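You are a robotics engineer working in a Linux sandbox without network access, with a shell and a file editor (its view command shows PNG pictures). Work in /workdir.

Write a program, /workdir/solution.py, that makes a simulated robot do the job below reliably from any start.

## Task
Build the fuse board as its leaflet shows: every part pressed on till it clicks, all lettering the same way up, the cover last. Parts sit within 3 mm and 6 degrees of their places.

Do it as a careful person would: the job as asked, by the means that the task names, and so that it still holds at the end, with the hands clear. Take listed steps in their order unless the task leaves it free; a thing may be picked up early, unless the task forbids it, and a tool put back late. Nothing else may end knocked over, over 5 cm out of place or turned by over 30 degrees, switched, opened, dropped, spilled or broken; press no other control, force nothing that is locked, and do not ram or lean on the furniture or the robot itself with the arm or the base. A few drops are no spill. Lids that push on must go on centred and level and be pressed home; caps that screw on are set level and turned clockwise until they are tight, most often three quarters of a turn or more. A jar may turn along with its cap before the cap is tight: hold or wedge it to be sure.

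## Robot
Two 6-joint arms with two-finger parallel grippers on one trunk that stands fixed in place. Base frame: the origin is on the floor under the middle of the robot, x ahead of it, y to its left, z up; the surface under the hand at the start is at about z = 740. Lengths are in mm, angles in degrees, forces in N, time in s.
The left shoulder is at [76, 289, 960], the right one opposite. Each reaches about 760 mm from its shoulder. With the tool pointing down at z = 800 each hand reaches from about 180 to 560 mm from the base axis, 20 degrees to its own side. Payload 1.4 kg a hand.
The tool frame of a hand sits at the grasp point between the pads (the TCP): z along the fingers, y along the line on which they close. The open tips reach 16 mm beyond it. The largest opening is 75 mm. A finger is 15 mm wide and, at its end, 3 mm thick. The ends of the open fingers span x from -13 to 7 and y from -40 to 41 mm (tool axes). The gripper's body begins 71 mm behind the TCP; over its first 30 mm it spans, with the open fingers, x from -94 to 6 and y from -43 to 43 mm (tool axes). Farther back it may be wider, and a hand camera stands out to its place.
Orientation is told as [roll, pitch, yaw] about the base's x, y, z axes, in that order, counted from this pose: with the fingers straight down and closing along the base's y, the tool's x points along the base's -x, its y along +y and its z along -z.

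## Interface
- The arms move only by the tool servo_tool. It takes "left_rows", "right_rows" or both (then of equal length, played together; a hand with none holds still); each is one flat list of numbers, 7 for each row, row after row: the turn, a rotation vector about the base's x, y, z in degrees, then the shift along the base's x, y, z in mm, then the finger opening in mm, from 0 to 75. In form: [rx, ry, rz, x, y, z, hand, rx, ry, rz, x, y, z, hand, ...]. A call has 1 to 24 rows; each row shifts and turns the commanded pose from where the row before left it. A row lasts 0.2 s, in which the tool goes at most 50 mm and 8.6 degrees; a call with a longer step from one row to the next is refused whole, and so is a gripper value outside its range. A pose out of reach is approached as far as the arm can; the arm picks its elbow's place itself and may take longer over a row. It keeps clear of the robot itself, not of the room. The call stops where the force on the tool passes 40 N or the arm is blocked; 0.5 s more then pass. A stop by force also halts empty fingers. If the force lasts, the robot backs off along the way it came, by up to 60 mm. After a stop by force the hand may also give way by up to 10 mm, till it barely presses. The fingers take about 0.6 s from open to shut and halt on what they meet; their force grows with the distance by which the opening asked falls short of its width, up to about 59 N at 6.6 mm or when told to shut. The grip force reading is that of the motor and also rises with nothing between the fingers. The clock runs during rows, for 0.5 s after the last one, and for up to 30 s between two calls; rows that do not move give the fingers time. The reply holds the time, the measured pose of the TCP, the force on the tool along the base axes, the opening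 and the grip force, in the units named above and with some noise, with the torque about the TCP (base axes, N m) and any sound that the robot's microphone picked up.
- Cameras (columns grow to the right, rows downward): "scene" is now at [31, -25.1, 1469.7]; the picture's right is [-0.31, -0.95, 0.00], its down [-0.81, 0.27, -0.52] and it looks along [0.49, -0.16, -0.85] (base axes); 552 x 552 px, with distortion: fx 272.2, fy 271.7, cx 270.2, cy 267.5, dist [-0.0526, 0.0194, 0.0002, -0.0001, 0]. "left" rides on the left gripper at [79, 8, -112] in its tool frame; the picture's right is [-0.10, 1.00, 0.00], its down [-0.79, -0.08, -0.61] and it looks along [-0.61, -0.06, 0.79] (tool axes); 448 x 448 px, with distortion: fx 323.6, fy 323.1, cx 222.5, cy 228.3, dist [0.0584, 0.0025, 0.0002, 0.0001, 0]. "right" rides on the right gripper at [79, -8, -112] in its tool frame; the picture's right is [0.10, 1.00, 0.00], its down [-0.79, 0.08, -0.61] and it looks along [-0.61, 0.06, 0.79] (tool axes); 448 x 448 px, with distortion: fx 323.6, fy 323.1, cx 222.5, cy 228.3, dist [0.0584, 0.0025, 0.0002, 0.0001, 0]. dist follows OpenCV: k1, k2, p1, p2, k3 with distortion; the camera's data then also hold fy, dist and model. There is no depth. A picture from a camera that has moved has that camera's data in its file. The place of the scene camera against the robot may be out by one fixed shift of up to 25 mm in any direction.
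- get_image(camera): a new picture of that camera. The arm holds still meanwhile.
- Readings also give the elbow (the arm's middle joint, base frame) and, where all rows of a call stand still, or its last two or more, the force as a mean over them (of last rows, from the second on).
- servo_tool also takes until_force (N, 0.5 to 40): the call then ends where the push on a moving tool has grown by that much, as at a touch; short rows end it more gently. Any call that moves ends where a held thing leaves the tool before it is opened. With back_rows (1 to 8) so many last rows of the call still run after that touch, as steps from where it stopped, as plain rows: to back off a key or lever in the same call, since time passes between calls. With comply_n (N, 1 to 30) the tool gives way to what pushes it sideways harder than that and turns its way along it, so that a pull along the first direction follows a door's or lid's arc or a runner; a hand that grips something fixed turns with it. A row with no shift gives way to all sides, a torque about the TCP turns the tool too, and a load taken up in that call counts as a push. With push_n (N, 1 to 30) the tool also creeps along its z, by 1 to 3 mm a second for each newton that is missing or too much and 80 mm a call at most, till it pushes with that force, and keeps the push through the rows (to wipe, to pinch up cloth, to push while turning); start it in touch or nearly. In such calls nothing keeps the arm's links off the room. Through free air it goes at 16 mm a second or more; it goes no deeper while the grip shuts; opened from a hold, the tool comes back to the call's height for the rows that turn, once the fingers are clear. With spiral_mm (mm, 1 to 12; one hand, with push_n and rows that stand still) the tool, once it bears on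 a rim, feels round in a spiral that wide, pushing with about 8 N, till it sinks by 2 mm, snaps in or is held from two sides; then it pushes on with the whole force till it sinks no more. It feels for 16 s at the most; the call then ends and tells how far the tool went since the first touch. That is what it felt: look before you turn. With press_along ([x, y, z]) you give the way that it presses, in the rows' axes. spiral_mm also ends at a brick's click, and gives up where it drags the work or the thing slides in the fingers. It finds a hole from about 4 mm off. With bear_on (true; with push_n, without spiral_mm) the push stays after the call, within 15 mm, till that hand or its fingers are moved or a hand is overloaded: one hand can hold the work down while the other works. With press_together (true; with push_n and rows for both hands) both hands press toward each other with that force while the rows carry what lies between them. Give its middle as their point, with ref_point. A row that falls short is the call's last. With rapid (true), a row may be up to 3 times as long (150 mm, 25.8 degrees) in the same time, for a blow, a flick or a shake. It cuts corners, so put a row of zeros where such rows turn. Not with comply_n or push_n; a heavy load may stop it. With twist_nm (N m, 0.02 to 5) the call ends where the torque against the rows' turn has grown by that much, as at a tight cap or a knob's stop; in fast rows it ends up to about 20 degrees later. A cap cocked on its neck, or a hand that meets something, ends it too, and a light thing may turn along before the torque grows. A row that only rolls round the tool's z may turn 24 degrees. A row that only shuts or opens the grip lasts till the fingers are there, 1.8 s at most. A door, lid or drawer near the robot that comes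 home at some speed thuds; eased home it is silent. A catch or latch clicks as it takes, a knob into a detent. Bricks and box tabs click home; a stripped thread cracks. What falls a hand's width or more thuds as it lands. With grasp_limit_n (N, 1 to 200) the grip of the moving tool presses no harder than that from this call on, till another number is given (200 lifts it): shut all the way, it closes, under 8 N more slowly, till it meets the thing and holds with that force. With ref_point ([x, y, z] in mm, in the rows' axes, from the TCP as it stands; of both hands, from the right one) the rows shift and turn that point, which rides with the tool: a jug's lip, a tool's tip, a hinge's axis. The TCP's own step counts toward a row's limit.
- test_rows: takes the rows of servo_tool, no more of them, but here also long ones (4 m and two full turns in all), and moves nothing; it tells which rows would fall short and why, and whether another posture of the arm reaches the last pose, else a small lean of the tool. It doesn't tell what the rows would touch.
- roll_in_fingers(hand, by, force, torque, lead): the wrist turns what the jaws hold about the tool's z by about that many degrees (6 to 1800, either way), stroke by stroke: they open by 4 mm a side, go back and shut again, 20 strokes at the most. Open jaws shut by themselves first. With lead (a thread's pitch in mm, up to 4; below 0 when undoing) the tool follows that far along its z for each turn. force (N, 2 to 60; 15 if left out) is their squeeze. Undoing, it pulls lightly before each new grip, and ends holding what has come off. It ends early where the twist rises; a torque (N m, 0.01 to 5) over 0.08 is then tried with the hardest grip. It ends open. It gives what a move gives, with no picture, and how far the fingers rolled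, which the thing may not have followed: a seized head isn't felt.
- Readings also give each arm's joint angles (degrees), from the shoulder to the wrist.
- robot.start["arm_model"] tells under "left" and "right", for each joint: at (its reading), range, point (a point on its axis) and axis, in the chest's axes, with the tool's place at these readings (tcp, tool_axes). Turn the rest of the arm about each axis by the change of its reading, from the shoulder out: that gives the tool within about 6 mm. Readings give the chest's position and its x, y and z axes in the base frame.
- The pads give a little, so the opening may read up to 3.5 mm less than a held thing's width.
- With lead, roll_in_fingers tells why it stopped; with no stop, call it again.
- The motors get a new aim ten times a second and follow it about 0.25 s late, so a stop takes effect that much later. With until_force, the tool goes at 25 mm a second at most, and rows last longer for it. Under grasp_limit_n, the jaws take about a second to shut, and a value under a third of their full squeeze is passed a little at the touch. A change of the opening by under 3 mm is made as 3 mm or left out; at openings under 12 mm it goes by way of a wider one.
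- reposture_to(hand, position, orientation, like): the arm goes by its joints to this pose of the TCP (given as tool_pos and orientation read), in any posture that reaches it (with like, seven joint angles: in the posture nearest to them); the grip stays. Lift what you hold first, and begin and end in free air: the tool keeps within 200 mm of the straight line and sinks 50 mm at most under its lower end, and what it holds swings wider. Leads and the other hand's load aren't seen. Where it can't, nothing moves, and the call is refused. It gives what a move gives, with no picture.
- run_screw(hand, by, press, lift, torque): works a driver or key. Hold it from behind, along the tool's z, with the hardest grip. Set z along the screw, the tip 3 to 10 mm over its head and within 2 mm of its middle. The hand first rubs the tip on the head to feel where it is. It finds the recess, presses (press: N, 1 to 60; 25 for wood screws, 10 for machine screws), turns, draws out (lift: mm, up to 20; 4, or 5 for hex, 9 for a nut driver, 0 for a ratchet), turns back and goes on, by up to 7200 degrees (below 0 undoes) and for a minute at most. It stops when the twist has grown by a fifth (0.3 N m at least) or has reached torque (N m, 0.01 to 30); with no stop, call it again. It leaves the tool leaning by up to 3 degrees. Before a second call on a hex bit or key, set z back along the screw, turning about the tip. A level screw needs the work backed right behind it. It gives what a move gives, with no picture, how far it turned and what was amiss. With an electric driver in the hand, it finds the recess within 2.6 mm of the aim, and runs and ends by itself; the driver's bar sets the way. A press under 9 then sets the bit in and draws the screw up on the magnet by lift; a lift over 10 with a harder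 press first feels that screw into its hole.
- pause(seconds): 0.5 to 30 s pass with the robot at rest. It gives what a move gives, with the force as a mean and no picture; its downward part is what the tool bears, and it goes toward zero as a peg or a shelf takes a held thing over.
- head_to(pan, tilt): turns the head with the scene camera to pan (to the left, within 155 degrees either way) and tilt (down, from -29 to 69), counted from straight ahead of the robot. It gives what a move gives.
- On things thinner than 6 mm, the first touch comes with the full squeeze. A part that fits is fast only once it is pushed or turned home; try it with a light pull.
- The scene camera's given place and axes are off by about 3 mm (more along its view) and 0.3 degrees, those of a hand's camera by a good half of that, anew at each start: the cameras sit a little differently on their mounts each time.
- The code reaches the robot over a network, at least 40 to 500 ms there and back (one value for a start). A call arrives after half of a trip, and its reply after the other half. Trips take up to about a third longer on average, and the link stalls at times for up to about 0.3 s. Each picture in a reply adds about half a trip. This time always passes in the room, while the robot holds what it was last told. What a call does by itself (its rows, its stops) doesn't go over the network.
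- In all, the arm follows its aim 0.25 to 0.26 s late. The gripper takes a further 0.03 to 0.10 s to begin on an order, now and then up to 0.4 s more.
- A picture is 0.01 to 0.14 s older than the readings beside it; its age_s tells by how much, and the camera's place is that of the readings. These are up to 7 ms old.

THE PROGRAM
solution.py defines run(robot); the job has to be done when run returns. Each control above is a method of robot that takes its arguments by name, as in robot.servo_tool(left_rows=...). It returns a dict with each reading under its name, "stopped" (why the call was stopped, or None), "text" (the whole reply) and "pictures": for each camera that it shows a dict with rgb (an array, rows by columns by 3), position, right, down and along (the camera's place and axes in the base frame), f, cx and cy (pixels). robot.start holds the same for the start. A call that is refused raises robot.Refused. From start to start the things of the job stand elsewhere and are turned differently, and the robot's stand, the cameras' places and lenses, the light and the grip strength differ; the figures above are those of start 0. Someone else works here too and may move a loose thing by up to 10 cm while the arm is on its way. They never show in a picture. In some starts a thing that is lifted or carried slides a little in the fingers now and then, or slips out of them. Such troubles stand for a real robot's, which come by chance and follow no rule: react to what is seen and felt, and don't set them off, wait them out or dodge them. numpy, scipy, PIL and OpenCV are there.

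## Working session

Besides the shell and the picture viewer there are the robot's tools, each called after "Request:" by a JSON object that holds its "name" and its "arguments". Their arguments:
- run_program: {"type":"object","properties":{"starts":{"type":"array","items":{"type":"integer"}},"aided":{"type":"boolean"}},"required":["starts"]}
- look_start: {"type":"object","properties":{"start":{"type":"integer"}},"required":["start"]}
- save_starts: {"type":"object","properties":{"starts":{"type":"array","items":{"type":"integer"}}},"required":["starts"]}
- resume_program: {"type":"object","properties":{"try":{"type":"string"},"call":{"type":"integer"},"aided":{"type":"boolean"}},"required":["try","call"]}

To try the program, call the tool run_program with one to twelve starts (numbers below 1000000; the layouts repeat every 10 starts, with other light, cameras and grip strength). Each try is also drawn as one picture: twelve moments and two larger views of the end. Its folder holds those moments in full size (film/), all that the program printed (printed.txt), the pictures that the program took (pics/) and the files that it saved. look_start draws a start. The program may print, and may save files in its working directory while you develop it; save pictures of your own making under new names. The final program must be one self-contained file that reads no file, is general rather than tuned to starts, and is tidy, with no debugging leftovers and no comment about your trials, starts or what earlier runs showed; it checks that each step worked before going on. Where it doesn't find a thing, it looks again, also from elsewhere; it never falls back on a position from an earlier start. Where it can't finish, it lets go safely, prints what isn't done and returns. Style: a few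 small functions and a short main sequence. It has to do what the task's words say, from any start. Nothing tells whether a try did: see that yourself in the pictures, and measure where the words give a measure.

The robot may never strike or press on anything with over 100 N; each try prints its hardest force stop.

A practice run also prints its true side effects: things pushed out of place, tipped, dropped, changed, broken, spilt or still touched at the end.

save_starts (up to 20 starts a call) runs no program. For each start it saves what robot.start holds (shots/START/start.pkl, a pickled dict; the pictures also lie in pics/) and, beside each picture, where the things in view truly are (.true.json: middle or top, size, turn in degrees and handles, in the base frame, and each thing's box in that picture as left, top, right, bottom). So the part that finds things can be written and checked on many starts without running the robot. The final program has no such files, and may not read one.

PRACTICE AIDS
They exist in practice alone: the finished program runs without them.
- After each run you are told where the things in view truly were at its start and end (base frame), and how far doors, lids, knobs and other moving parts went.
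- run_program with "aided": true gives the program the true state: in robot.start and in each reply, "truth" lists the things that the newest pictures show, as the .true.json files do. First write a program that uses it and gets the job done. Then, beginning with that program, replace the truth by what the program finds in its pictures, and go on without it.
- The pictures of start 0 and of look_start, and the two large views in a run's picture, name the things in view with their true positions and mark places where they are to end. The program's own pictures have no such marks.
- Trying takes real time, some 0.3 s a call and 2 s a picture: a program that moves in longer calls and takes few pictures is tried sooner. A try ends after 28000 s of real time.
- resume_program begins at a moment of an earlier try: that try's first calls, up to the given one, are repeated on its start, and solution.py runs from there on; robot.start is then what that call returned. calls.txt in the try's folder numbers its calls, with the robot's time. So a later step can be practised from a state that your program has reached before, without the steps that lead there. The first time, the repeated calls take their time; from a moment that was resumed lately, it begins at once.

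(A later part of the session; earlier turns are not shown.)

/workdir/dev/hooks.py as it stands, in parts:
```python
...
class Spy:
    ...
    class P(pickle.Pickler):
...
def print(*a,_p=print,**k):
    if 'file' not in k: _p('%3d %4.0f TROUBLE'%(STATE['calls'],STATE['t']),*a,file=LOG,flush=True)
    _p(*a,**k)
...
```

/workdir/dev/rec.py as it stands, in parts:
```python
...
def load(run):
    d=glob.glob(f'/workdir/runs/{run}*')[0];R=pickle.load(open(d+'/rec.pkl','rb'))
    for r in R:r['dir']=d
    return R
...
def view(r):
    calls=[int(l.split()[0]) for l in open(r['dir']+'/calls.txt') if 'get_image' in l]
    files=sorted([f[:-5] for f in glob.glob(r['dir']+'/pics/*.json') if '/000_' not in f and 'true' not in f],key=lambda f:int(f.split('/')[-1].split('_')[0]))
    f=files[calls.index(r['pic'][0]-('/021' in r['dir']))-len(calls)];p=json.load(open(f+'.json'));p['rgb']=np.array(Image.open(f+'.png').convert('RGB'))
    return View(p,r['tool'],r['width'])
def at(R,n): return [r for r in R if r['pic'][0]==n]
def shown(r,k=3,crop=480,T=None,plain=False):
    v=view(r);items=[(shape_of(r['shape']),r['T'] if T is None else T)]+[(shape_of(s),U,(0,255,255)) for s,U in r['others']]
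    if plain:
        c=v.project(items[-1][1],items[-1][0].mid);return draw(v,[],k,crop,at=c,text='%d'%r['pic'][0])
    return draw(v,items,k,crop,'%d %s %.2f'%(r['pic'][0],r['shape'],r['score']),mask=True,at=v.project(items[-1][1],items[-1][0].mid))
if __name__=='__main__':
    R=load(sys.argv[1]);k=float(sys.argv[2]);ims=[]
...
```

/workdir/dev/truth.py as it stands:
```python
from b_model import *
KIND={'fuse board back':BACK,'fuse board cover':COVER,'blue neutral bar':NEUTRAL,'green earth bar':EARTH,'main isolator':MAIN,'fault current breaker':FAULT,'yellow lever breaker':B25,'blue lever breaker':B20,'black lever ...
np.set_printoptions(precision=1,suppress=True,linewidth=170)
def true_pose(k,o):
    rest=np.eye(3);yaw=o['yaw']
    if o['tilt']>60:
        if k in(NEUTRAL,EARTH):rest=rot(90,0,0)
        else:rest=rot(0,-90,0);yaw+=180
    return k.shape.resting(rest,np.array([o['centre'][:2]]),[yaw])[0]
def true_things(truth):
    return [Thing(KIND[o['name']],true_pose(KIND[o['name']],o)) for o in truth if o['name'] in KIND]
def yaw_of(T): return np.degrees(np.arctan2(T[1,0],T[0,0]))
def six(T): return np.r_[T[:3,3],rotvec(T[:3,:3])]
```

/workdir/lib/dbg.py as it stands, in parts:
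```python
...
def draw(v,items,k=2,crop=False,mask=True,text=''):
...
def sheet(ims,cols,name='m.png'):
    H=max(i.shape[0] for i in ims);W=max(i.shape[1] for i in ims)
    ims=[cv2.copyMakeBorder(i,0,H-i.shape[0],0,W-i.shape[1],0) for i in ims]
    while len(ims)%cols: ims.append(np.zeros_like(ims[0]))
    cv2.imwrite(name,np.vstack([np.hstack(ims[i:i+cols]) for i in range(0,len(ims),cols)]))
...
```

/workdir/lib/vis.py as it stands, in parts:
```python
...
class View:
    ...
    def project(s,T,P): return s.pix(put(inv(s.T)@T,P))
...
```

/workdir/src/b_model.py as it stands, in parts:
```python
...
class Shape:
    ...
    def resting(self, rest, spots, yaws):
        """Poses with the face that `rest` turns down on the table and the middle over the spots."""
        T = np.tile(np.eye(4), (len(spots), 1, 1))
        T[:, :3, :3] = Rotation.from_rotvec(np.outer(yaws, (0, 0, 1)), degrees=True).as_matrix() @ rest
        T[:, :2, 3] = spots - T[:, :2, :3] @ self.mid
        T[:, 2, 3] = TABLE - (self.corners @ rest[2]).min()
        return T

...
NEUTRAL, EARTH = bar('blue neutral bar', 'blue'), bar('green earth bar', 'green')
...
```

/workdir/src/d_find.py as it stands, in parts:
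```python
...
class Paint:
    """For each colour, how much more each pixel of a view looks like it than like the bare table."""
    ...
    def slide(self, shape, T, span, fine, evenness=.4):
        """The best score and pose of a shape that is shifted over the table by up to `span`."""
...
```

```bash
cd /workdir; for s in 21 27; do echo == $s; awk '/PICK/{f=1} f' runs/035_start$s/log.txt | grep -v "follow" | cut -c1-200 | head -36; done
```

```text
== 21
 48  145 PICK blue neutral bar [ 494.  -413.3] right x 97.5 lean 8
 50  151     identify blue neutral bar 0.58 [ 499.9 -409.9  745.1] off [5.9 3.4] yaw 81 up 0.08 ['blue neutra [498.0, -413.0] y82 t90 z740.0'] pic 50
 52  155     match blue neutral bar 0.52 [ 6.8 -0.1  0.6  0.1  0.8 -0.3] pic 52
 56  161     match blue neutral bar 0.54 [-2.5  1.6  1.9  0.6  6.6  0.5] pic 56
 56  161   held w 54.8 [-3.4  1.6  3.6  0.6  6.7  0.5]
 56  161 PUT [ 323.  -219.8  746. ] yaw -175
 59  169   let_go [ 323.1 -211.5  760.3] [-0.6, 0.5, 14.9]
 66  182   track lost [] shift [-0.6  9.4 -8.6] back [473.0, -194.0] y-92 t0
 66  182 PICK blue neutral bar [ 322.9 -208.4] right x 52.5 lean 38
 69  191     identify blue neutral bar 0.39 [ 321.1 -209.5  746.8] off [-1.8 -1.1] yaw -174 up 0.04 ['blue neutra [325.0, -208.0] y-174 t90 z740.0'] pic 69
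 69  191 TROUBLE the blue neutral bar is not as expected
 73  201   track lost [] shift [-0.6  9.4 -8.6] back [473.0, -194.0] y-92 t0
 75  205     identify blue neutral bar 0.62 [ 324.4 -205.7  748.3] off [-4.5 -2.2] yaw -175 up -0.03 ['blue neutra [325.0, -208.0] y-174 t90 z740.0'] pic 75
 78  211   track lost [] shift [-0.3  9.5 -8.8] back [473.0, -194.0] y-92 t0
 78  211 PICK blue neutral bar [ 324.4 -205.7] right x 52.5 lean 38
 81  220     identify blue neutral bar 0.38 [ 321.2 -209.4  746.5] off [-3.2 -3.7] yaw -174 up 0.05 ['blue neutra [325.0, -208.0] y-174 t90 z740.0'] pic 81
 81  220 TROUBLE the blue neutral bar is not as expected
 85  230   track lost [] shift [-0.3  9.5 -8.8] back [473.0, -194.0] y-92 t0
 87  234     identify blue neutral bar 0.61 [ 324.5 -205.6  747.7] off [-7.3 -1.2] yaw -174 up -0.05 ['blue neutra [325.0, -208.0] y-174 t90 z740.0'] pic 87
 90  240   track lost [] shift [-0.   9.5 -9. ] back [473.0, -194.0] y-92 t0
 90  240 PICK blue neutral bar [ 324.5 -205.6] right x 52.5 lean 38
 93  250     identify blue neutral bar 0.39 [ 321.  -209.5  746.5] off [-3.5 -3.8] yaw -174 up 0.04 ['blue neutra [325.0, -208.0] y-174 t90 z740.0'] pic 93
 93  250 TROUBLE the blue neutral bar is not as expected
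 97  259   track lost [] shift [-0.   9.5 -9. ] back [473.0, -194.0] y-92 t0
 99  263     identify blue neutral bar 0.61 [ 324.5 -205.7  748.1] off [-7.5 -1.3] yaw -175 up -0.06 ['blue neutra [325.0, -208.0] y-174 t90 z740.0'] pic 99
102  270   track lost [] shift [ 0.2  9.5 -9.2] back [473.0, -194.0] y-92 t0
102  270 PICK blue neutral bar [ 324.5 -205.7] right x 52.5 lean 38
105  279     identify blue neutral bar 0.37 [ 321.5 -209.8  747.1] off [-3.  -4.2] yaw -174 up 0.05 ['blue neutra [325.0, -208.0] y-174 t90 z740.0'] pic 105
105  279 TROUBLE the blue neutral bar is not as expected
105  279 TROUBLE calls 105 t 278.9 cpu 37
== 27
 48  151 PICK back [ 502.5 -151.6] right y 0.0 lean 0
 50  157     identify back 0.56 [ 500.8 -141.6  749.5] off [-1.7 10. ] yaw -2 up 1.00 ['fuse board  [494.0, -150.0] y1 t0 z740.0'] pic 50
 52  159     match back 0.78 [ 1.2  1.3  1.9  0.5 -0.3 -0.1] pic 52
 56  165     match back 0.80 [ 0.3 -0.2  0.3 -0.  -0.  -0.2] pic 56
 56  165   held w 34.6 [-2.4 -0.2  0.4 -0.  -0.6 -0.2]
 56  165 PUT [ 476.4 -165.1  740. ] yaw -78
 59  174   let_go [ 477.1 -158.9  767.7] [-2.8, -0.1, 3.6]
 65  184   track lost [] shift [-6.7 -5.  -9.9] back [473.0, -162.0] y-75 t0
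 65  184 PICK blue neutral bar [ 334.5 -211.7] right x 90.0 lean 0
 67  191     identify blue neutral bar 0.55 [ 338.2 -200.   742.5] off [ 3.7 11.7] yaw -92 up 0.03 ['blue neutra [333.0, -211.0] y-89 t90 z740.0'] pic 67
 69  194     match blue neutral bar 0.53 [-4.2  0.6 -0.9  0.5  0.6  0.4] pic 69
 73  200     match blue neutral bar 0.58 [ 3.2  0.4  0.3 -0.2 -0.7  0.1] pic 73
 73  200   held w 55.2 [ 2.2  0.4  2.7 -0.2 -0.9  0.1]
 73  200 PUT [ 323.  -219.8  746. ] yaw -175
 77  211   let_go [ 318.8 -207.3  759.5] [-3.4, 0.0, 13.4]
 83  221   track lost [] shift [-6.7 -5.  -9.9] back [473.0, -162.0] y-75 t0
 83  221 PICK blue neutral bar [ 317.  -209.8] right x 52.5 lean 38
 86  230     identify blue neutral bar 0.41 [ 302.8 -195.3  734.3] off [-14.3  14.5] yaw -175 up 0.04 ['blue neutra [314.0, -207.0] y-172 t90 z740.0'] pic 86
 88  234     match blue neutral bar 0.50 [ 1.2 -0.4 -0.7  0.5 -0.1 -0.1] pic 88
 88  234     match blue neutral bar 0.51 [ 1.3 -0.6 -0.4  0.9  0.1 -0. ] pic 88
 92  240     match blue neutral bar 0.75 [-1.   1.  -0.7  0.1  3.3 -0.5] pic 92
 92  240   held w 55.0 [-2.7  1.   1.5  0.1  2.9 -0.5]
 92  240 PUT [ 327.1 -152.2  740. ] yaw 151
 95  249   let_go [ 326.9 -158.5  771.7] [-3.7, -0.5, 11.3]
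102  260   track lost ['blue neutral bar'] shift [-6.7 -5.  -9.9] back [473.0, -162.0] y-75 t0
104  265     identify blue neutral bar 0.41 [ 342.8 -144.6  754.8] off [-0.9  9.5] yaw -29 up 1.00 ['blue neutra [335.0, -149.0] y154 t0 z740.0'] pic 104
107  277     identify blue neutral bar 0.58 [ 327.8 -134.2  747.5] off [-15.9  19.8] yaw 150 up 1.00 ['blue neutra [335.0, -149.0] y154 t0 z740.0'] pic 107
111  288   track lost ['blue neutral bar'] shift [-6.7 -5.  -9.9] back [473.0, -162.0] y-75 t0
111  288 TROUBLE no way is found to take the blue neutral bar
113  290   track lost ['blue neutral bar'] shift [-6.7 -5.  -9.9] back [473.0, -162.0] y-75 t0
115  294     identify blue neutral bar 0.40 [ 343.  -144.4  754.7] off [-3.8 10.6] yaw -29 up 1.00 ['blue neutra [335.0, -149.0] y154 t0 z740.0'] pic 115
118  306     identify blue neutral bar 0.58 [ 327.7 -134.1  747.9] off [-19.1  20.9] yaw -29 up 1.00 ['blue neutra [335.0, -149.0] y154 t0 z740.0'] pic 118
122  316   track lost ['blue neutral bar'] shift [-6.7 -5.  -9.9] back [473.0, -162.0] y-75 t0
122  316 TROUBLE no way is found to take the blue neutral bar
124  318   track lost ['blue neutral bar'] shift [-6.7 -5.  -9.9] back [473.0, -162.0] y-75 t0
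126  323     identify blue neutral bar 0.38 [ 342.6 -144.5  754.2] off [-1.1  9.6] yaw 150 up 1.00 ['blue neutra [335.0, -149.0] y154 t0 z740.0'] pic 126
```

```bash
cd /workdir; awk '/PICK/{f=1} f' runs/035_start28/log.txt | grep -v "follow\|match" | cut -c1-200 | head -100
```

```text
 41  113 PICK blue neutral bar [539.7 -32.7] left x 45.0 lean 45
 44  123     identify blue neutral bar 0.51 [539.1 -49.4 758.2] off [ -0.6 -16.7] yaw -69 up -0.00 ['blue neutra [544.0, -35.0] y-70 t90 z740.0'] pic 44
 50  132   held w 55.1 [-0.4  2.5 -1.   0.3 -0.5  0.3]
 50  132 PUT [261.9 179.9 740. ] yaw 4
 53  144   let_go [267.1 191.5 768.7] [-4.8, 0.7, 15.1]
 59  154   track lost [] shift [  5.7  -1.7 -15.4] back [409.0, -131.0] y-85 t0
 59  154 PICK blue neutral bar [269.7 176.1] left x 7.5 lean 8
 61  162     identify blue neutral bar 0.47 [272.8 162.3 756.1] off [  3.1 -13.8] yaw 0 up 1.00 ['blue neutra [269.0, 175.0] y1 t0 z740.0'] pic 61
 67  171   held w 55.1 [ 0.1  1.5 -1.4 -0.1 -0.9  0.2]
 67  171 PUT [304.5  20.3 740. ] yaw 6
 69  178   let_go [303.3  21.6 770.1] [-1.1, -0.6, 10.4]
 76  191   track lost ['blue neutral bar'] shift [  5.7  -1.7 -15.4] back [409.0, -131.0] y-85 t0
 78  197     identify blue neutral bar 0.57 [308.2  28.4 756.6] off [18.7 -6.6] yaw 6 up 1.00 ['blue neutra [309.0, 37.0] y6 t0 z740.0'] pic 78
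 81  205   track lost ['blue neutral bar'] shift [  5.7  -1.7 -15.4] back [409.0, -131.0] y-85 t0
 81  205 PICK blue neutral bar [308.2  28.4] right x -37.5 lean 38
 84  214     identify blue neutral bar 0.42 [309.3  53.3 747.5] off [ 1.  24.9] yaw -165 up -0.16 ['blue neutra [309.0, 37.0] y6 t0 z740.0'] pic 84
 84  214 TROUBLE the blue neutral bar is not as expected
 88  223   track lost ['blue neutral bar'] shift [  5.7  -1.7 -15.4] back [409.0, -131.0] y-85 t0
 90  229     identify blue neutral bar 0.56 [308.5  28.2 755.3] off [14.3 -6.1] yaw 6 up 1.00 ['blue neutra [309.0, 37.0] y6 t0 z740.0'] pic 90
 93  237   track lost ['blue neutral bar'] shift [  5.7  -1.7 -15.4] back [409.0, -131.0] y-85 t0
 93  237 PICK blue neutral bar [308.5  28.2] right x -7.5 lean 8
 96  245     identify blue neutral bar 0.61 [311.3  48.7 753.2] off [ 2.8 20.6] yaw 9 up 1.00 ['blue neutra [309.0, 37.0] y6 t0 z740.0'] pic 96
102  255   held w 55.1 [ 0.6 -1.5  0.8  0.4 -0.2  0.1]
102  255 INSERT blue neutral bar q [28.2 54.8 71.7 46.5 92.1 20. ]
105  263    off [-5.2 -9.  28.3 11.6  3.8 -0.3] [409.0, -131.0] y-85 t t0 blue (-50.0,47.5,29 y1 t11)
108  266    off [-3.2  2.2 12.7 13.1  3.2  0. ] [409.0, -131.0] y-85 t t0 blue (-48.1,58.4,13 y1 t11)
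110  271    off [-0.3  1.3  1.9 -0.8 -0.7  0.3] [408.0, -132.0] y-85 t 5 t0 blue (-45.8,61.2,4 y0 t3)
112  274    !! servo_tool ['heard: snap'] None
112  274   let_go [466.3 -78.8 766.2] [2.0, 2.3, 15.9]
115  278   -> None
118  285   track lost [] shift [  5.7  -1.7 -15.4] back [408.0, -132.0] y-85 t0 blue (-45.9,60.2,3 y0 t0)
118  285 PICK green earth bar [ 273.8 -202.3] right x 97.5 lean 8
120  291     identify green earth bar 0.57 [ 271.6 -206.3  740.9] off [-2.2 -4. ] yaw -104 up 0.04 ['green earth [272.0, -206.0] y-108 t90 z740.0'] pic 120
126  301   held w 55.1 [ 1.7 -1.5  6.7  0.1  0.3  0.1]
126  301 PUT [ 273.6 -199.7  746. ] yaw -175
129  308   let_go [ 273.2 -189.3  759.2] [-1.4, -0.2, 11.5]
135  318   track lost [] shift [  5.7  -1.7 -15.4] back [408.0, -132.0] y-85 t0 blue (-45.9,60.2,3 y0 t0)
135  318 PICK green earth bar [ 277.3 -184. ] right x 52.5 lean 38
138  328     identify green earth bar 0.44 [ 278.6 -179.3  744.2] off [1.3 4.7] yaw -175 up 0.03 ['green earth [275.0, -186.0] y-178 t90 z740.0'] pic 138
140  331 TROUBLE the green earth bar is not where it should be
144  340   track lost ['green earth bar'] shift [  5.7  -1.7 -15.4] back [408.0, -132.0] y-85 t0 blue (-45.9,60.2,3 y0 t0)
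146  345     identify green earth bar 0.71 [ 256.8 -135.4  741.6] off [-7.4 -1. ] yaw -179 up 0.02 ['green earth [260.0, -135.0] y177 t90 z740.0'] pic 146
149  352   track lost [] shift [  5.5  -1.9 -15.1] back [408.0, -132.0] y-85 t0 blue (-45.9,60.2,3 y0 t0)
149  352 PICK green earth bar [ 258.8 -133.4] right x 52.5 lean 38
152  362     identify green earth bar 0.45 [ 262.7 -128.6  744.4] off [3.9 4.7] yaw -179 up 0.03 ['green earth [260.0, -135.0] y177 t90 z740.0'] pic 152
158  371   held w 55.1 [-5.2 -1.9  8.1 -0.6  6.3  0.8]
158  371 PUT [320.3  23.  740. ] yaw 160
161  380   let_go [314.9   7.4 768.1] [-1.7, -3.1, 5.7]
168  392   track lost [] shift [  5.5  -1.9 -15.1] back [409.0, -132.0] y-85 t0 blue (-45.0,59.1,3 y0 t0)
168  392 PICK green earth bar [320.3  22.5] right y -7.5 lean 8
171  403     identify green earth bar 0.59 [316.7  31.  753.4] off [-3.7  8.6] yaw -15 up 1.00 ['green earth [320.0, 19.0] y161 t0 z740.0'] pic 171
177  412   held w 11.2 [-2.2 -0.8 -0.9  0.  -1.3 -0.4]
177  412 INSERT green earth bar q [15.  47.  87.  46.7 96.2 97.4]
181  426    off [-8.5  1.6 30.4 11.8  4.7 -0. ] [409.0, -132.0] y-85 t t0) green(37.3,59.0,29 y1 t14)
184  429    off [-3.4  0.3 12.9 12.7  4.6 -0.5] [409.0, -132.0] y-85 t t0) green(43.2,57.5,11 y0 t13)
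186  434    off [-0.2  0.3  1.9 -0.  -0.2 -0.3] [408.0, -133.0] y-85 t 0 t0) green(45.4,60.3,4 y0 t1)
199  453    off [-5.2 -2.  13.1 11.1  3.2  0.7] [408.0, -133.0] y-85 t t0) green(42.0,55.6,12 y1 t11)
200  458    ** moved fuse board back [ 409. -131.  752.  -85.    0.] -> [ 408. -135.  752.  -85.    0.]
201  458    off [-2.   0.2  3.2  0.2  1.1 -0.5] [408.0, -135.0] y-85 t 0 t0) green(45.4,60.3,4 y0 t0)
214  477    off [-3.  -1.5 13.5 10.9  2.5  0.2] [408.0, -135.0] y-85 t t0) green(44.1,56.4,12 y0 t11)
216  482    off [-0.8  0.3  2.5  0.6  0.6  0.2] [407.0, -136.0] y-86 t 0 t0) green(45.3,60.0,4 y0 t0)
229  500    off [-2.6 -2.4 11.4 11.   2.9  0.3] [407.0, -136.0] y-86 t t0) green(43.9,55.1,11 y1 t11)
230  505    ** moved fuse board back [ 408. -135.  752.  -85.    0.] -> [ 404. -138.  752.  -87.    0.]
231  505    off [-0.9  0.   2.2  0.2  0.4  0.1] [404.0, -138.0] y-87 t 0 t0) green(45.2,60.7,4 y1 t0)
242  522 TROUBLE the green earth bar does not click
242  522 PUT [320.3  22.5 740. ] yaw 161
246  538   let_go [321.4  21.4 764.1] [-2.3, -0.6, 6.1]
254  556   track lost [] shift [  5.5  -1.9 -15.1] back [404.0, -138.0] y-87 t0 blue (-44.9,60.4,3 y0 t0)
254  556 PICK green earth bar [322.2  13. ] right y -7.5 lean 8
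257  566     identify green earth bar 0.57 [317.6  24.9 752.8] off [-4.6 11.8] yaw -17 up 1.00 ['green earth [322.0, 13.0] y159 t0 z740.0'] pic 257
263  576   held w 11.2 [ 0.2 -0.6 -3.4 -0.2 -0.5  0.1]
263  576 INSERT green earth bar q [14.1 47.1 87.3 46.5 96.9 96.1]
267  590    off [-9.6  6.  30.2 10.9  4.1  2. ] [404.0, -138.0] y-87 t t0) green(35.4,64.2,30 y3 t12)
270  593    off [-3.1  2.2 15.1 12.5  3.9 -0.4] [404.0, -138.0] y-87 t t0) green(43.2,59.8,14 y1 t13)
272  598    off [-0.3 -0.7  4.9 -0.7  0.7  0.3] [404.0, -139.0] y-87 t 0 t0) green(45.1,58.7,7 y0 t0)
276  603    off [-3.4 -0.6 11.9 11.4  3.6  0.2] [404.0, -139.0] y-87 t t0) green(43.0,56.8,11 y0 t12)
278  607    off [-0.6 -0.7  5.3  0.1  0.1  0. ] [403.0, -139.0] y-87 t  t0) green(46.2,59.7,7 y-1 t1)
282  612    off [-4.2 -0.2 13.1 11.6  3.7  0.4] [403.0, -139.0] y-87 t t0) green(43.1,57.8,12 y0 t13)
284  617    off [-0.  -1.   4.9 -0.4 -0.5 -0.3] [403.0, -139.0] y-88 t 0 t0) green(45.1,59.5,7 y0 t1)
288  621    off [-5.2  0.6 13.3 11.8  2.7  0.6] [403.0, -139.0] y-88 t t0) green(41.1,58.6,12 y1 t13)
290  626    off [-0.5 -0.9  4.8 -0.4  0.8  0. ] [403.0, -140.0] y-88 t 0 t0) green(44.1,59.5,7 y0 t1)
292  629 TROUBLE the green earth bar does not click
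292  629 TROUBLE calls 292 t 628.8 cpu 48
```

```bash
cd /workdir; awk '$1>=102 && $1<=113 || $1>=181 && $1<=202' runs/035_start28/log.txt | cut -c1-170; grep "PICK\|held" runs/024_start28/log.txt | cut -c1-120 | head -20; cd dev; python3 rec.py 035_start28 2 -110 -186 -201 -272 -138 -171
```

```text
102  255     match blue neutral bar 0.63 [ 0.6 -1.5 -1.1  0.4 -0.3  0.1] pic 102
102  255   held w 55.1 [ 0.6 -1.5  0.8  0.4 -0.2  0.1]
102  255 INSERT blue neutral bar q [28.2 54.8 71.7 46.5 92.1 20. ]
104  263       follow 18 1 r blue  err [-1.7 -1.4 -1.2] [-0.04 -0.06  0.36  0.02  0.06  0.14] F [0.3, 0.1, 3.8]
105  263     match back 0.41 [ 9.9  6.8 -3.1 -0.6 -0.7  0.3] pic 105
105  263     match back 0.74 [11.  -1.7 -2.5 -0.9 -0.4  0.2] pic 105
105  263     match blue neutral bar 0.52 [-1.1  0.2  0.7 -0.1 -0.1 -0.1] pic 105
105  263    off [-5.2 -9.  28.3 11.6  3.8 -0.3] [409.0, -131.0] y-85 t t0 blue (-50.0,47.5,29 y1 t11)
106  265       follow 2 1 r blue  err [1.3 1.1 0.8] [ 0.07  0.24 -0.64  0.39  0.13  0.18] F [-6.8, -3.2, 1.6]
107  266       follow 2 1 r blue  err [-0.7  1.  -0.3] [ 0.07 -0.08  0.24 -0.28 -0.22 -0.02] F [0.0, 0.9, 2.9]
108  266     match back 0.64 [-0.6  0.2 -0.1  0.1 -0.   0.1] pic 108
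108  266     match blue neutral bar 0.51 [ 0.9 -0.1 -0.1 -0.  -1.1 -0. ] pic 108
108  266    off [-3.2  2.2 12.7 13.1  3.2  0. ] [409.0, -131.0] y-85 t t0 blue (-48.1,58.4,13 y1 t11)
109  271       follow 16 0 r blue  err [ 4.   2.4 11.4] [ 0.07 -1.09 -0.72  0.76  0.09 -0.13] F [-11.0, -4.2, 4.4]
110  271     match back 0.81 [-2.4 -1.7 -0.6  0.6  0.3  0.1] pic 110
110  271     match blue neutral bar 0.57 [-0.8 -0.  -0.5 -0.3  0.6 -0.2] pic 110
110  271    off [-0.3  1.3  1.9 -0.8 -0.7  0.3] [408.0, -132.0] y-85 t 5 t0 blue (-45.8,61.2,4 y0 t3)
111  273       follow 1 0 r blue  err [12.6  5.8 25. ] [-0.02 -2.56 -1.42  0.86  0.15 -0.16] F [-0.2, 0.5, 10.7]
112  274    !! servo_tool ['heard: snap'] None
112  274       follow 1 0 r blue  err [16.5  9.7 32.2] [-0.19 -3.41 -1.67  0.79 -0.82 -0.05] F [2.0, 2.3, 15.9]
112  274   let_go [466.3 -78.8 766.2] [2.0, 2.3, 15.9]
181  426     match board45 0.53 [-0.  -5.  -5.2 -1.  -0.2  0.1] pic 181
181  426     match green earth bar 0.43 [ 0.7  0.1 -0.8 -0.   0.9 -0.1] pic 181
181  426    off [-8.5  1.6 30.4 11.8  4.7 -0. ] [409.0, -132.0] y-85 t t0) green(37.3,59.0,29 y1 t14)
182  428       follow 1 1 r green err [ 0.8 -0.   1.2] [ 0.06 -0.3   0.26 -0.38  0.22  0.11] F [0.3, 0.8, 2.6]
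183  429       follow 2 1 r green err [-1.5 -0.1  0.3] [ 0.01 -0.32  0.51 -0.26 -0.08 -0.05] F [-2.6, 1.1, 2.5]
184  429     match board45 0.54 [-0.7  0.4  0.1  0.2  0.2  0.1] pic 184
184  429     match green earth bar 0.39 [ 0.8 -1.6 -0.1 -0.4  1.7  0.7] pic 184
184  429    off [-3.4  0.3 12.9 12.7  4.6 -0.5] [409.0, -132.0] y-85 t t0) green(43.2,57.5,11 y0 t13)
185  434       follow 16 0 r green err [ 3.1  3.6 11. ] [ 0.   -1.41 -0.18  0.47 -0.87 -0.16] F [-8.3, -3.0, 6.4]
186  434     match board45 0.68 [-3.3  0.1  0.8  0.6  0.6  0.1] pic 186
186  434     match green earth bar 0.42 [-0.4  1.  -0.7 -0.   0.   0.3] pic 186
186  434    off [-0.2  0.3  1.9 -0.  -0.2 -0.3] [408.0, -133.0] y-85 t 0 t0) green(45.4,60.3,4 y0 t1)
187  436       follow 1 0 r green err [16.2  6.3 21.9] [ 0.01 -2.52 -1.17 -0.1  -0.56 -0.07] F [2.9, -0.2, 13.8]
188  437       follow 1 0 r green err [21.5  8.9 29. ] [ 0.06 -3.63 -1.09 -0.57 -0.79  0.02] F [5.0, 0.6, 16.6]
189  438       follow 1 0 r green err [25.9  8.8 35.7] [-0.23 -4.47 -1.42 -0.22 -1.09 -0.04] F [-1.6, -0.1, 15.5]
190  440       follow 1 0 r green err [31.3 13.3 42.4] [ 0.06 -5.24 -1.94 -0.13 -1.36  0.03] F [0.2, -0.4, 19.1]
191  442       follow 1 0 r green err [36.8 16.  48.8] [ 0.14 -6.01 -2.42  0.04 -1.53  0.11] F [-2.6, -1.5, 22.3]
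192  443       follow 1 0 r green err [43.1 16.3 54.3] [-0.15 -6.8  -2.68 -0.15 -1.78 -0.1 ] F [-2.0, -0.4, 25.5]
193  445       follow 1 0 r green err [47.1 20.5 58.2] [ 0.12 -7.41 -2.87 -0.24 -2.09  0.  ] F [1.8, -1.6, 26.9]
194  447       follow 1 0 r green err [52.3 20.8 62.2] [-0.13 -7.82 -3.52  0.24 -2.33  0.14] F [-0.3, -0.2, 28.5]
195  449       follow 1 0 r green err [58.5 25.1 68.1] [ 0.12 -8.83 -3.62 -0.19 -2.54 -0.08] F [-1.3, -1.0, 31.8]
197  451       follow 2 0 r green err [1.8 0.3 0.9] [-0.04 -0.25  0.23 -0.59 -0.02 -0.03] F [3.4, 0.2, -4.1]
198  453       follow 4 1 r green err [-0.1 -0.1  0.2] [ 0.01 -0.   -0.05  0.09  0.04 -0.09] F [6.6, 2.6, -3.6]
199  453     match board45 0.56 [ 2.9 -1.9  0.8 -0.4 -0.7 -0.4] pic 199
199  453     match green earth bar 0.46 [ 0.3 -1.2 -1.   0.1 -0.2 -0.3] pic 199
199  453    off [-5.2 -2.  13.1 11.1  3.2  0.7] [408.0, -133.0] y-85 t t0) green(42.0,55.6,12 y1 t11)
200  458    ** moved fuse board back [ 409. -131.  752.  -85.    0.] -> [ 408. -135.  752.  -85.    0.]
200  458       follow 16 0 r green err [ 3.   3.4 11.1] [-0.03 -1.46 -0.12  0.51 -0.9  -0.01] F [-8.4, -3.0, 5.4]
201  458     match board45 0.68 [-3.3  0.1 -0.8  0.4  0.7  0.1] pic 201
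201  458     match green earth bar 0.43 [ 1.2  1.2 -0.5 -0.3  1.1  0.4] pic 201
201  458    off [-2.   0.2  3.2  0.2  1.1 -0.5] [408.0, -135.0] y-85 t 0 t0) green(45.4,60.3,4 y0 t0)
202  460       follow 1 0 r green err [16.4  6.7 21.9] [ 0.08 -2.43 -1.34  0.03 -0.55  0.02] F [1.8, 0.4, 11.0]
 45  136 PICK blue neutral bar [539.8 -34.3] right x 67.5 lean 22
 53  153   held w 55.1 [ 3.6 -1.4  0.5  0.   0.5 -0.2]
 64  175 PICK blue neutral bar [311.6  16.1] right x 37.5 lean 52
 73  194   held w 55.1 [-1.3 -1.5  0.3 -0.1  3.3 -0.1]
 93  249 PICK blue neutral bar [288.7  -3.3] right x 0.0 lean 0
102  267   held w 55.1 [-0.  -1.1 -1.8  0.2 -0.9  0.4]
121  301 PICK green earth bar [ 273.2 -202.2] right z 22.5 lean 23
131  328 PICK green earth bar [ 273.3 -202.5] right z 15.0 lean 15
139  344   held w 27.0 [-3.2 -0.7  3.8  0.2 -1.   0.2]
149  365 PICK green earth bar [ 550.3 -222.6] right x 45.0 lean 45
157  381   held w 55.1 [ 1.3 -1.7  0.3  0.3 -0.4 -0.3]
174  422 PICK green earth bar [ 437.4 -498.2] right x 45.0 lean 45
182  437   held w 55.1 [ 1.7 -1.5 -0.3  0.1 -0.5 -0.1]
201  484 PICK green earth bar [ 436.8 -528.1] right x 0.0 lean 0
209  497   held w 55.1 [ 0.8 -0.9  0.8 -0.1  0.2  0.1]
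228  528 PICK main isolator [ 543.8 -500.9] right y 105.0 lean 15
236  546   held w 44.6 [-2.5 -1.5 -2.4  0.  -0.4  1.1]
245  563 PICK main isolator [ 462.8 -475. ] right y 52.5 lean 38
253  580   held w 44.6 [-0.5 -0.8  1.8  0.2 -0.   0.7]
263  604 PICK main isolator [ 451.6 -467.3] right y 0.0 lean 0
```

View /workdir/m.png

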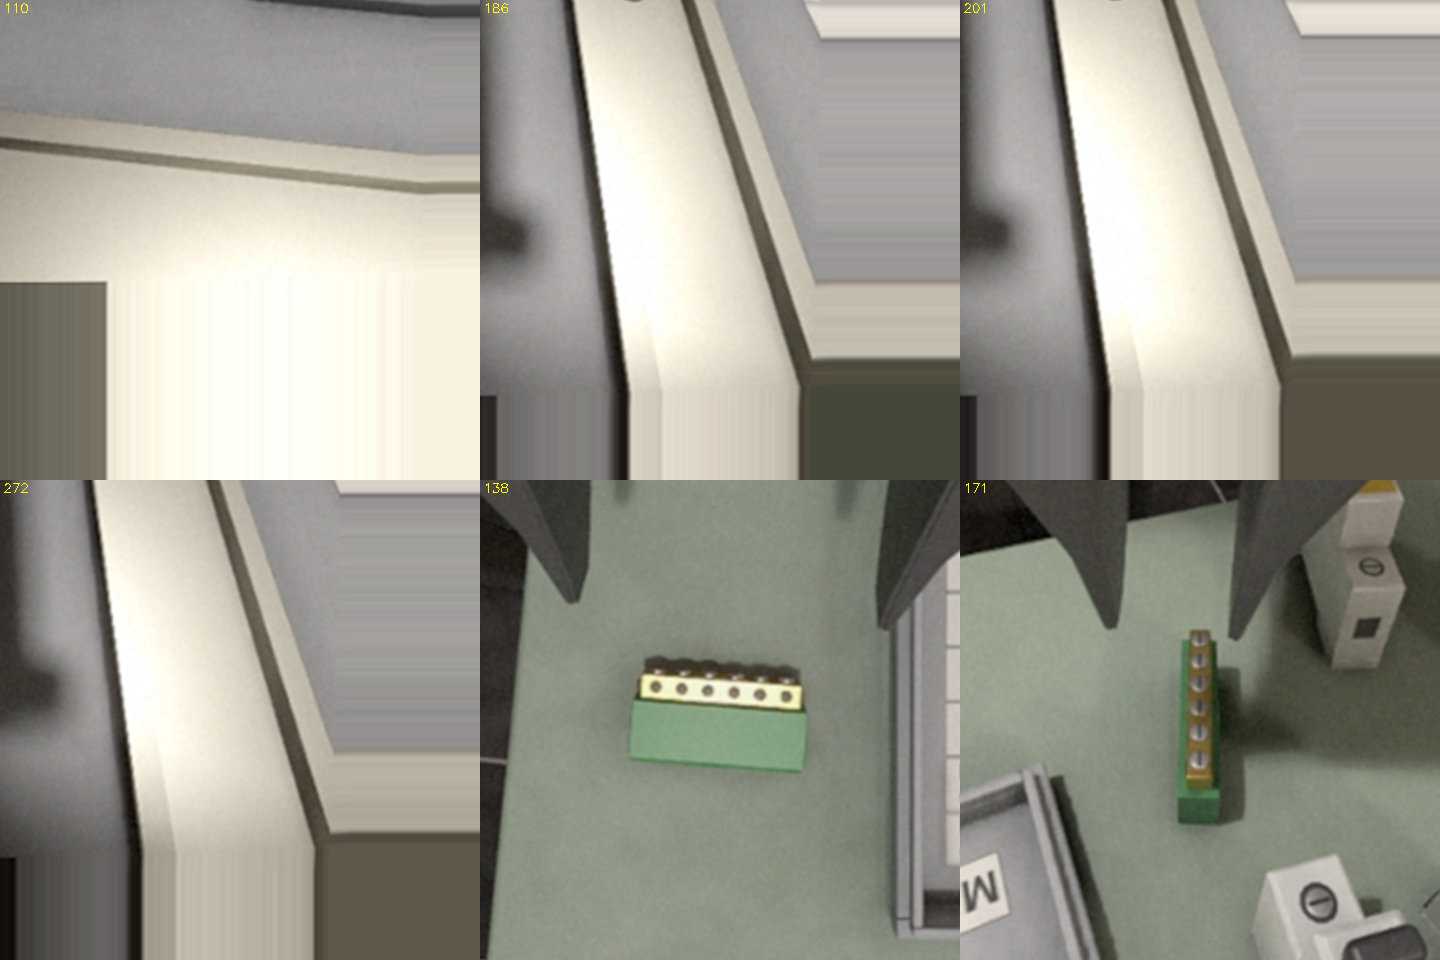

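```bash
cd /workdir/dev; sed -i 's/items\[-1\]\[1\],items\[-1\]\[0\].mid/items[0][1],items[0][0].mid/g' rec.py; python3 rec.py 035_start28 2.2 -110 -186 186 -201 -272 -184
```

```text
(no output)
```

View /workdir/m.png

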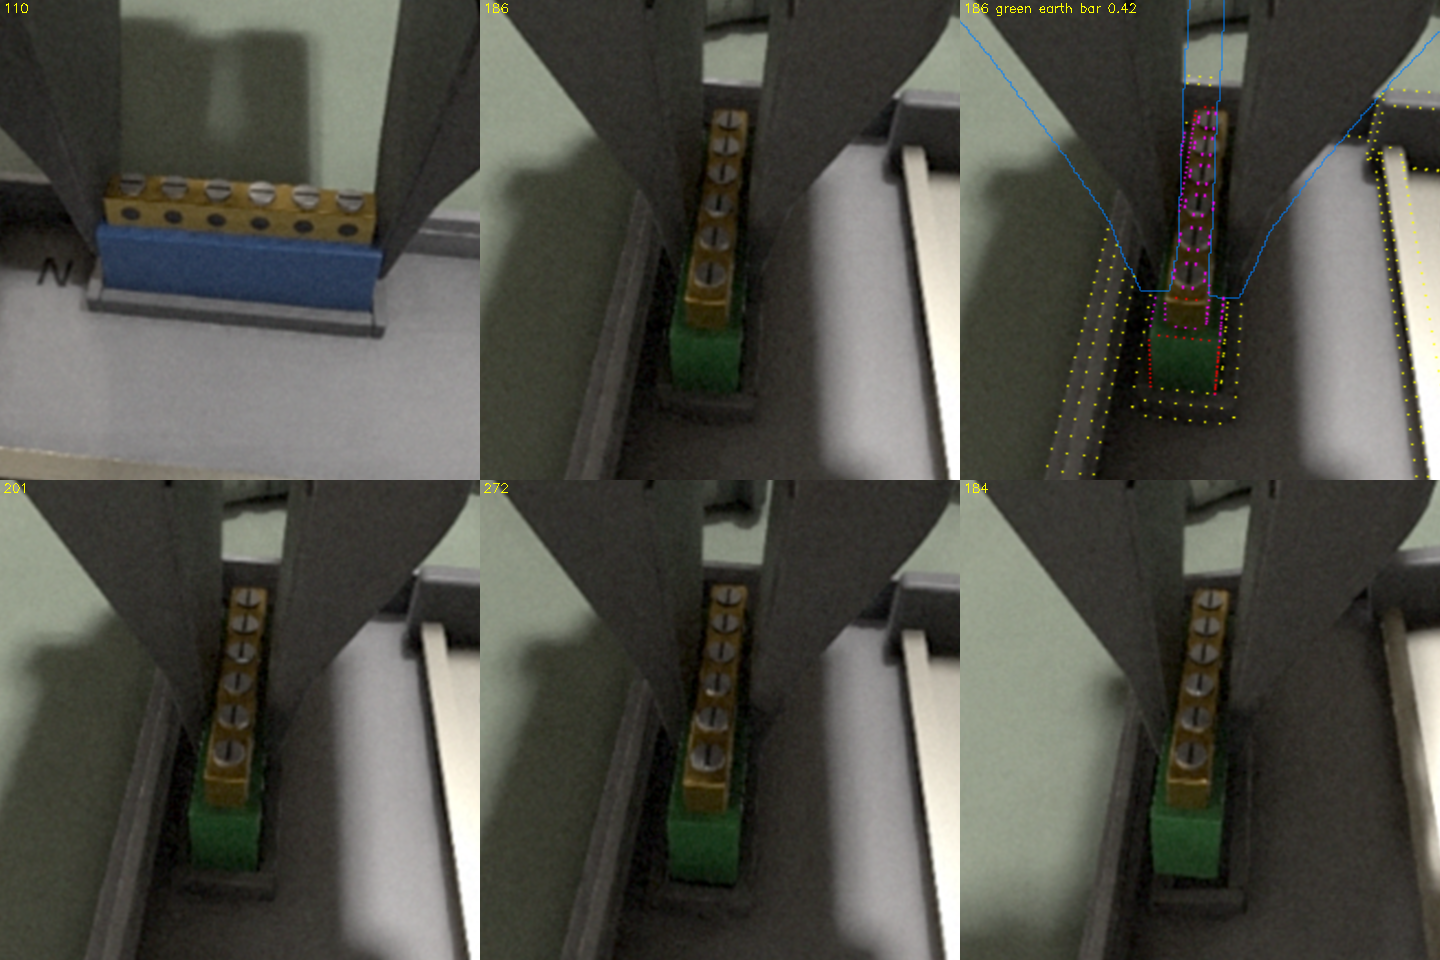

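```bash
cd /workdir; cat dev/show.py | head -60; ls runs/035_start27/pics | tail -12; grep -n "get_image" runs/035_start27/calls.txt | tail -22 | cut -c1-80
```

```text
import sys;sys.path[:0]=['/workdir/src','/workdir/dev']
import glob,pickle,time,json
from c_vision import *
from truth import *
def picture(v,k=1.5,gamma=.75):
    L,g,w=np.moveaxis(v.tints,-1,0)
    b=L-.5*g-.8*w-.0*g; b=L-.5*g-1.1*w; r=b+2*w; gr=g+(r+b)/2
    im=(255*((np.exp(np.dstack([b,gr,r]))-10).clip(0,255)/255)**gamma).astype(np.uint8)
    return cv2.resize(im,None,fx=k,fy=k,interpolation=cv2.INTER_CUBIC)
def draw(v,items,k=1.5,crop=None,text='',flip=True,mask=False,at=None):
    im=picture(v,k);pts=[]
    if mask:
        cs,_=cv2.findContours(cv2.resize(np.uint8(v.free),None,fx=k,fy=k,interpolation=cv2.INTER_NEAREST),cv2.RETR_LIST,cv2.CHAIN_APPROX_NONE);cv2.drawContours(im,cs,-1,(255,128,0),1)
    for n,it in enumerate(items):
        sh,T=it[:2];E=Edges(v,sh,T,[o[:2] for j,o in enumerate(items) if j!=n] if len(items)<3 else [],most=1500)
        uv=(v.project(T,E.points)+.5)*k-.5;pts.append(uv)
        for p,su in zip(uv,E.sure):cv2.circle(im,tuple(np.int32(p*16)),8,it[2] if len(it)>2 else (0,0,255) if su else (255,0,255),-1,cv2.LINE_AA,4)
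    if crop:
        p=np.vstack(pts) if pts else [];c=(p.min(0)+p.max(0))/2 if len(p) else v.size*k/2
        if at is not None:c=np.array(at)*k
        im=cv2.getRectSubPix(im,(crop,crop) if np.isscalar(crop) else crop,(float(int(c[0])),float(int(c[1]))))
    if flip and v.size[0]==448: im=im[::-1,::-1].copy()
    cv2.putText(im,text,(3,12),0,.42,(0,255,255),1)
    return im
def sheet(ims,cols,name='/workdir/m.png'):
    H=max(i.shape[0] for i in ims);W=max(i.shape[1] for i in ims)
    ims=[cv2.copyMakeBorder(i,0,H-i.shape[0],0,W-i.shape[1],0) for i in ims]
    while len(ims)%cols: ims.append(np.zeros_like(ims[0]))
    cv2.imwrite(name,np.vstack([np.hstack(ims[i:i+cols]) for i in range(0,len(ims),cols)]))
def gathered(s):
    return pickle.load(open(glob.glob(f'/workdir/runs/01[56]_start{s}/log.pkl')[0],'rb'))
def view_of(e): return View(e['pic'],e.get('tool'),e.get('width',75))
def old_views(run):
    L=pickle.load(open(f'/workdir/runs/{run}/log.pkl','rb'));out=[]
    for e in L:
        if 'pic' in e and e['cam']!='scene':
            s=e['cam'];T=pose(e['r'][s+'_tool_pos'],Rotation.from_euler('xyz',e['r'][s+'_orientation'],degrees=True).as_matrix()@DOWN)
            v=View(e['pic'],T,e['r'][s+'_width']);v.e=e;v.tool=T;out.append(v)
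    return out
158_right.json
158_right.png
163_scene.json
163_scene.png
165_scene.json
165_scene.png
167_right.json
167_right.png
170_right.json
170_right.png
175_scene.json
175_scene.png
69:69 194.5 s get_image
73:73 200.6 s get_image
83:83 221.0 s get_image
86:86 230.5 s get_image
88:88 233.8 s get_image
92:92 239.9 s get_image
102:102 260.7 s get_image
104:104 265.4 s get_image
107:107 277.4 s get_image
111:111 288.0 s get_image
113:113 289.9 s get_image
115:115 294.5 s get_image
118:118 306.2 s get_image
122:122 316.3 s get_image
124:124 318.2 s get_image
126:126 322.8 s get_image
129:129 334.5 s get_image
133:133 344.7 s get_image
135:135 346.6 s get_image
137:137 351.4 s get_image
140:140 363.0 s get_image
144:144 373.2 s get_image
```

```bash
cd /workdir/dev; cat >> rec.py <<'E'
def raw(run,call):
    d=glob.glob(f'/workdir/runs/{run}*')[0];return view(dict(dir=d,pic=(call,),tool=None,width=75))
E
python3 - <<'E'
s=open('rec.py').read()
a=s.index("if __name__");b=s.index("def raw")
s=s[:a]+s[b:]+s[a:b]
open('rec.py','w').write(s)
E
cat > t1.py <<'E'
from rec import *
ims=[]
for run,call,shift,k,xy,yaw in (('035_start27',102,(-6.7,-5,-9.9),NEUTRAL,(335,-149),154),('035_start28',76,(5.7,-1.7,-15.4),NEUTRAL,(309,37),6),('035_start28',168,(5.5,-1.9,-15.1),EARTH,(320,19),161),('035_start28',144,(5.5,-1.9,-15.1),EARTH,(260,-135),177)):
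    v=raw(run,call);v.T[:3,3]+=shift;P=Paint(v);T=k.shape.resting(k.rests[call==144],np.array([xy]),[yaw])[0]
    s,U=P.slide(k.shape,T,20,30);print(s,(U-T)[:3,3]);c=v.project(T,k.shape.mid)
    ims+=[draw(v,[],8,330,at=c),draw(v,[(k.shape,U)],8,330,at=c)]
R=load('035_start27');ims+=[shown(at(R,n)[-1],1.6,330) for n in (104,107,86)]+[shown(at(load('035_start21'),69)[-1],1.6,330,plain=True)]
sheet(ims,4)
E
python3 t1.py
```

```text
0.3115832569989802 [ 6. -2.  0.]
0.3730489055487348 [ 0. -2.  0.]
0.4874992026496005 [2. 0. 0.]
0.672929039547864 [-2.  2.  0.]
```

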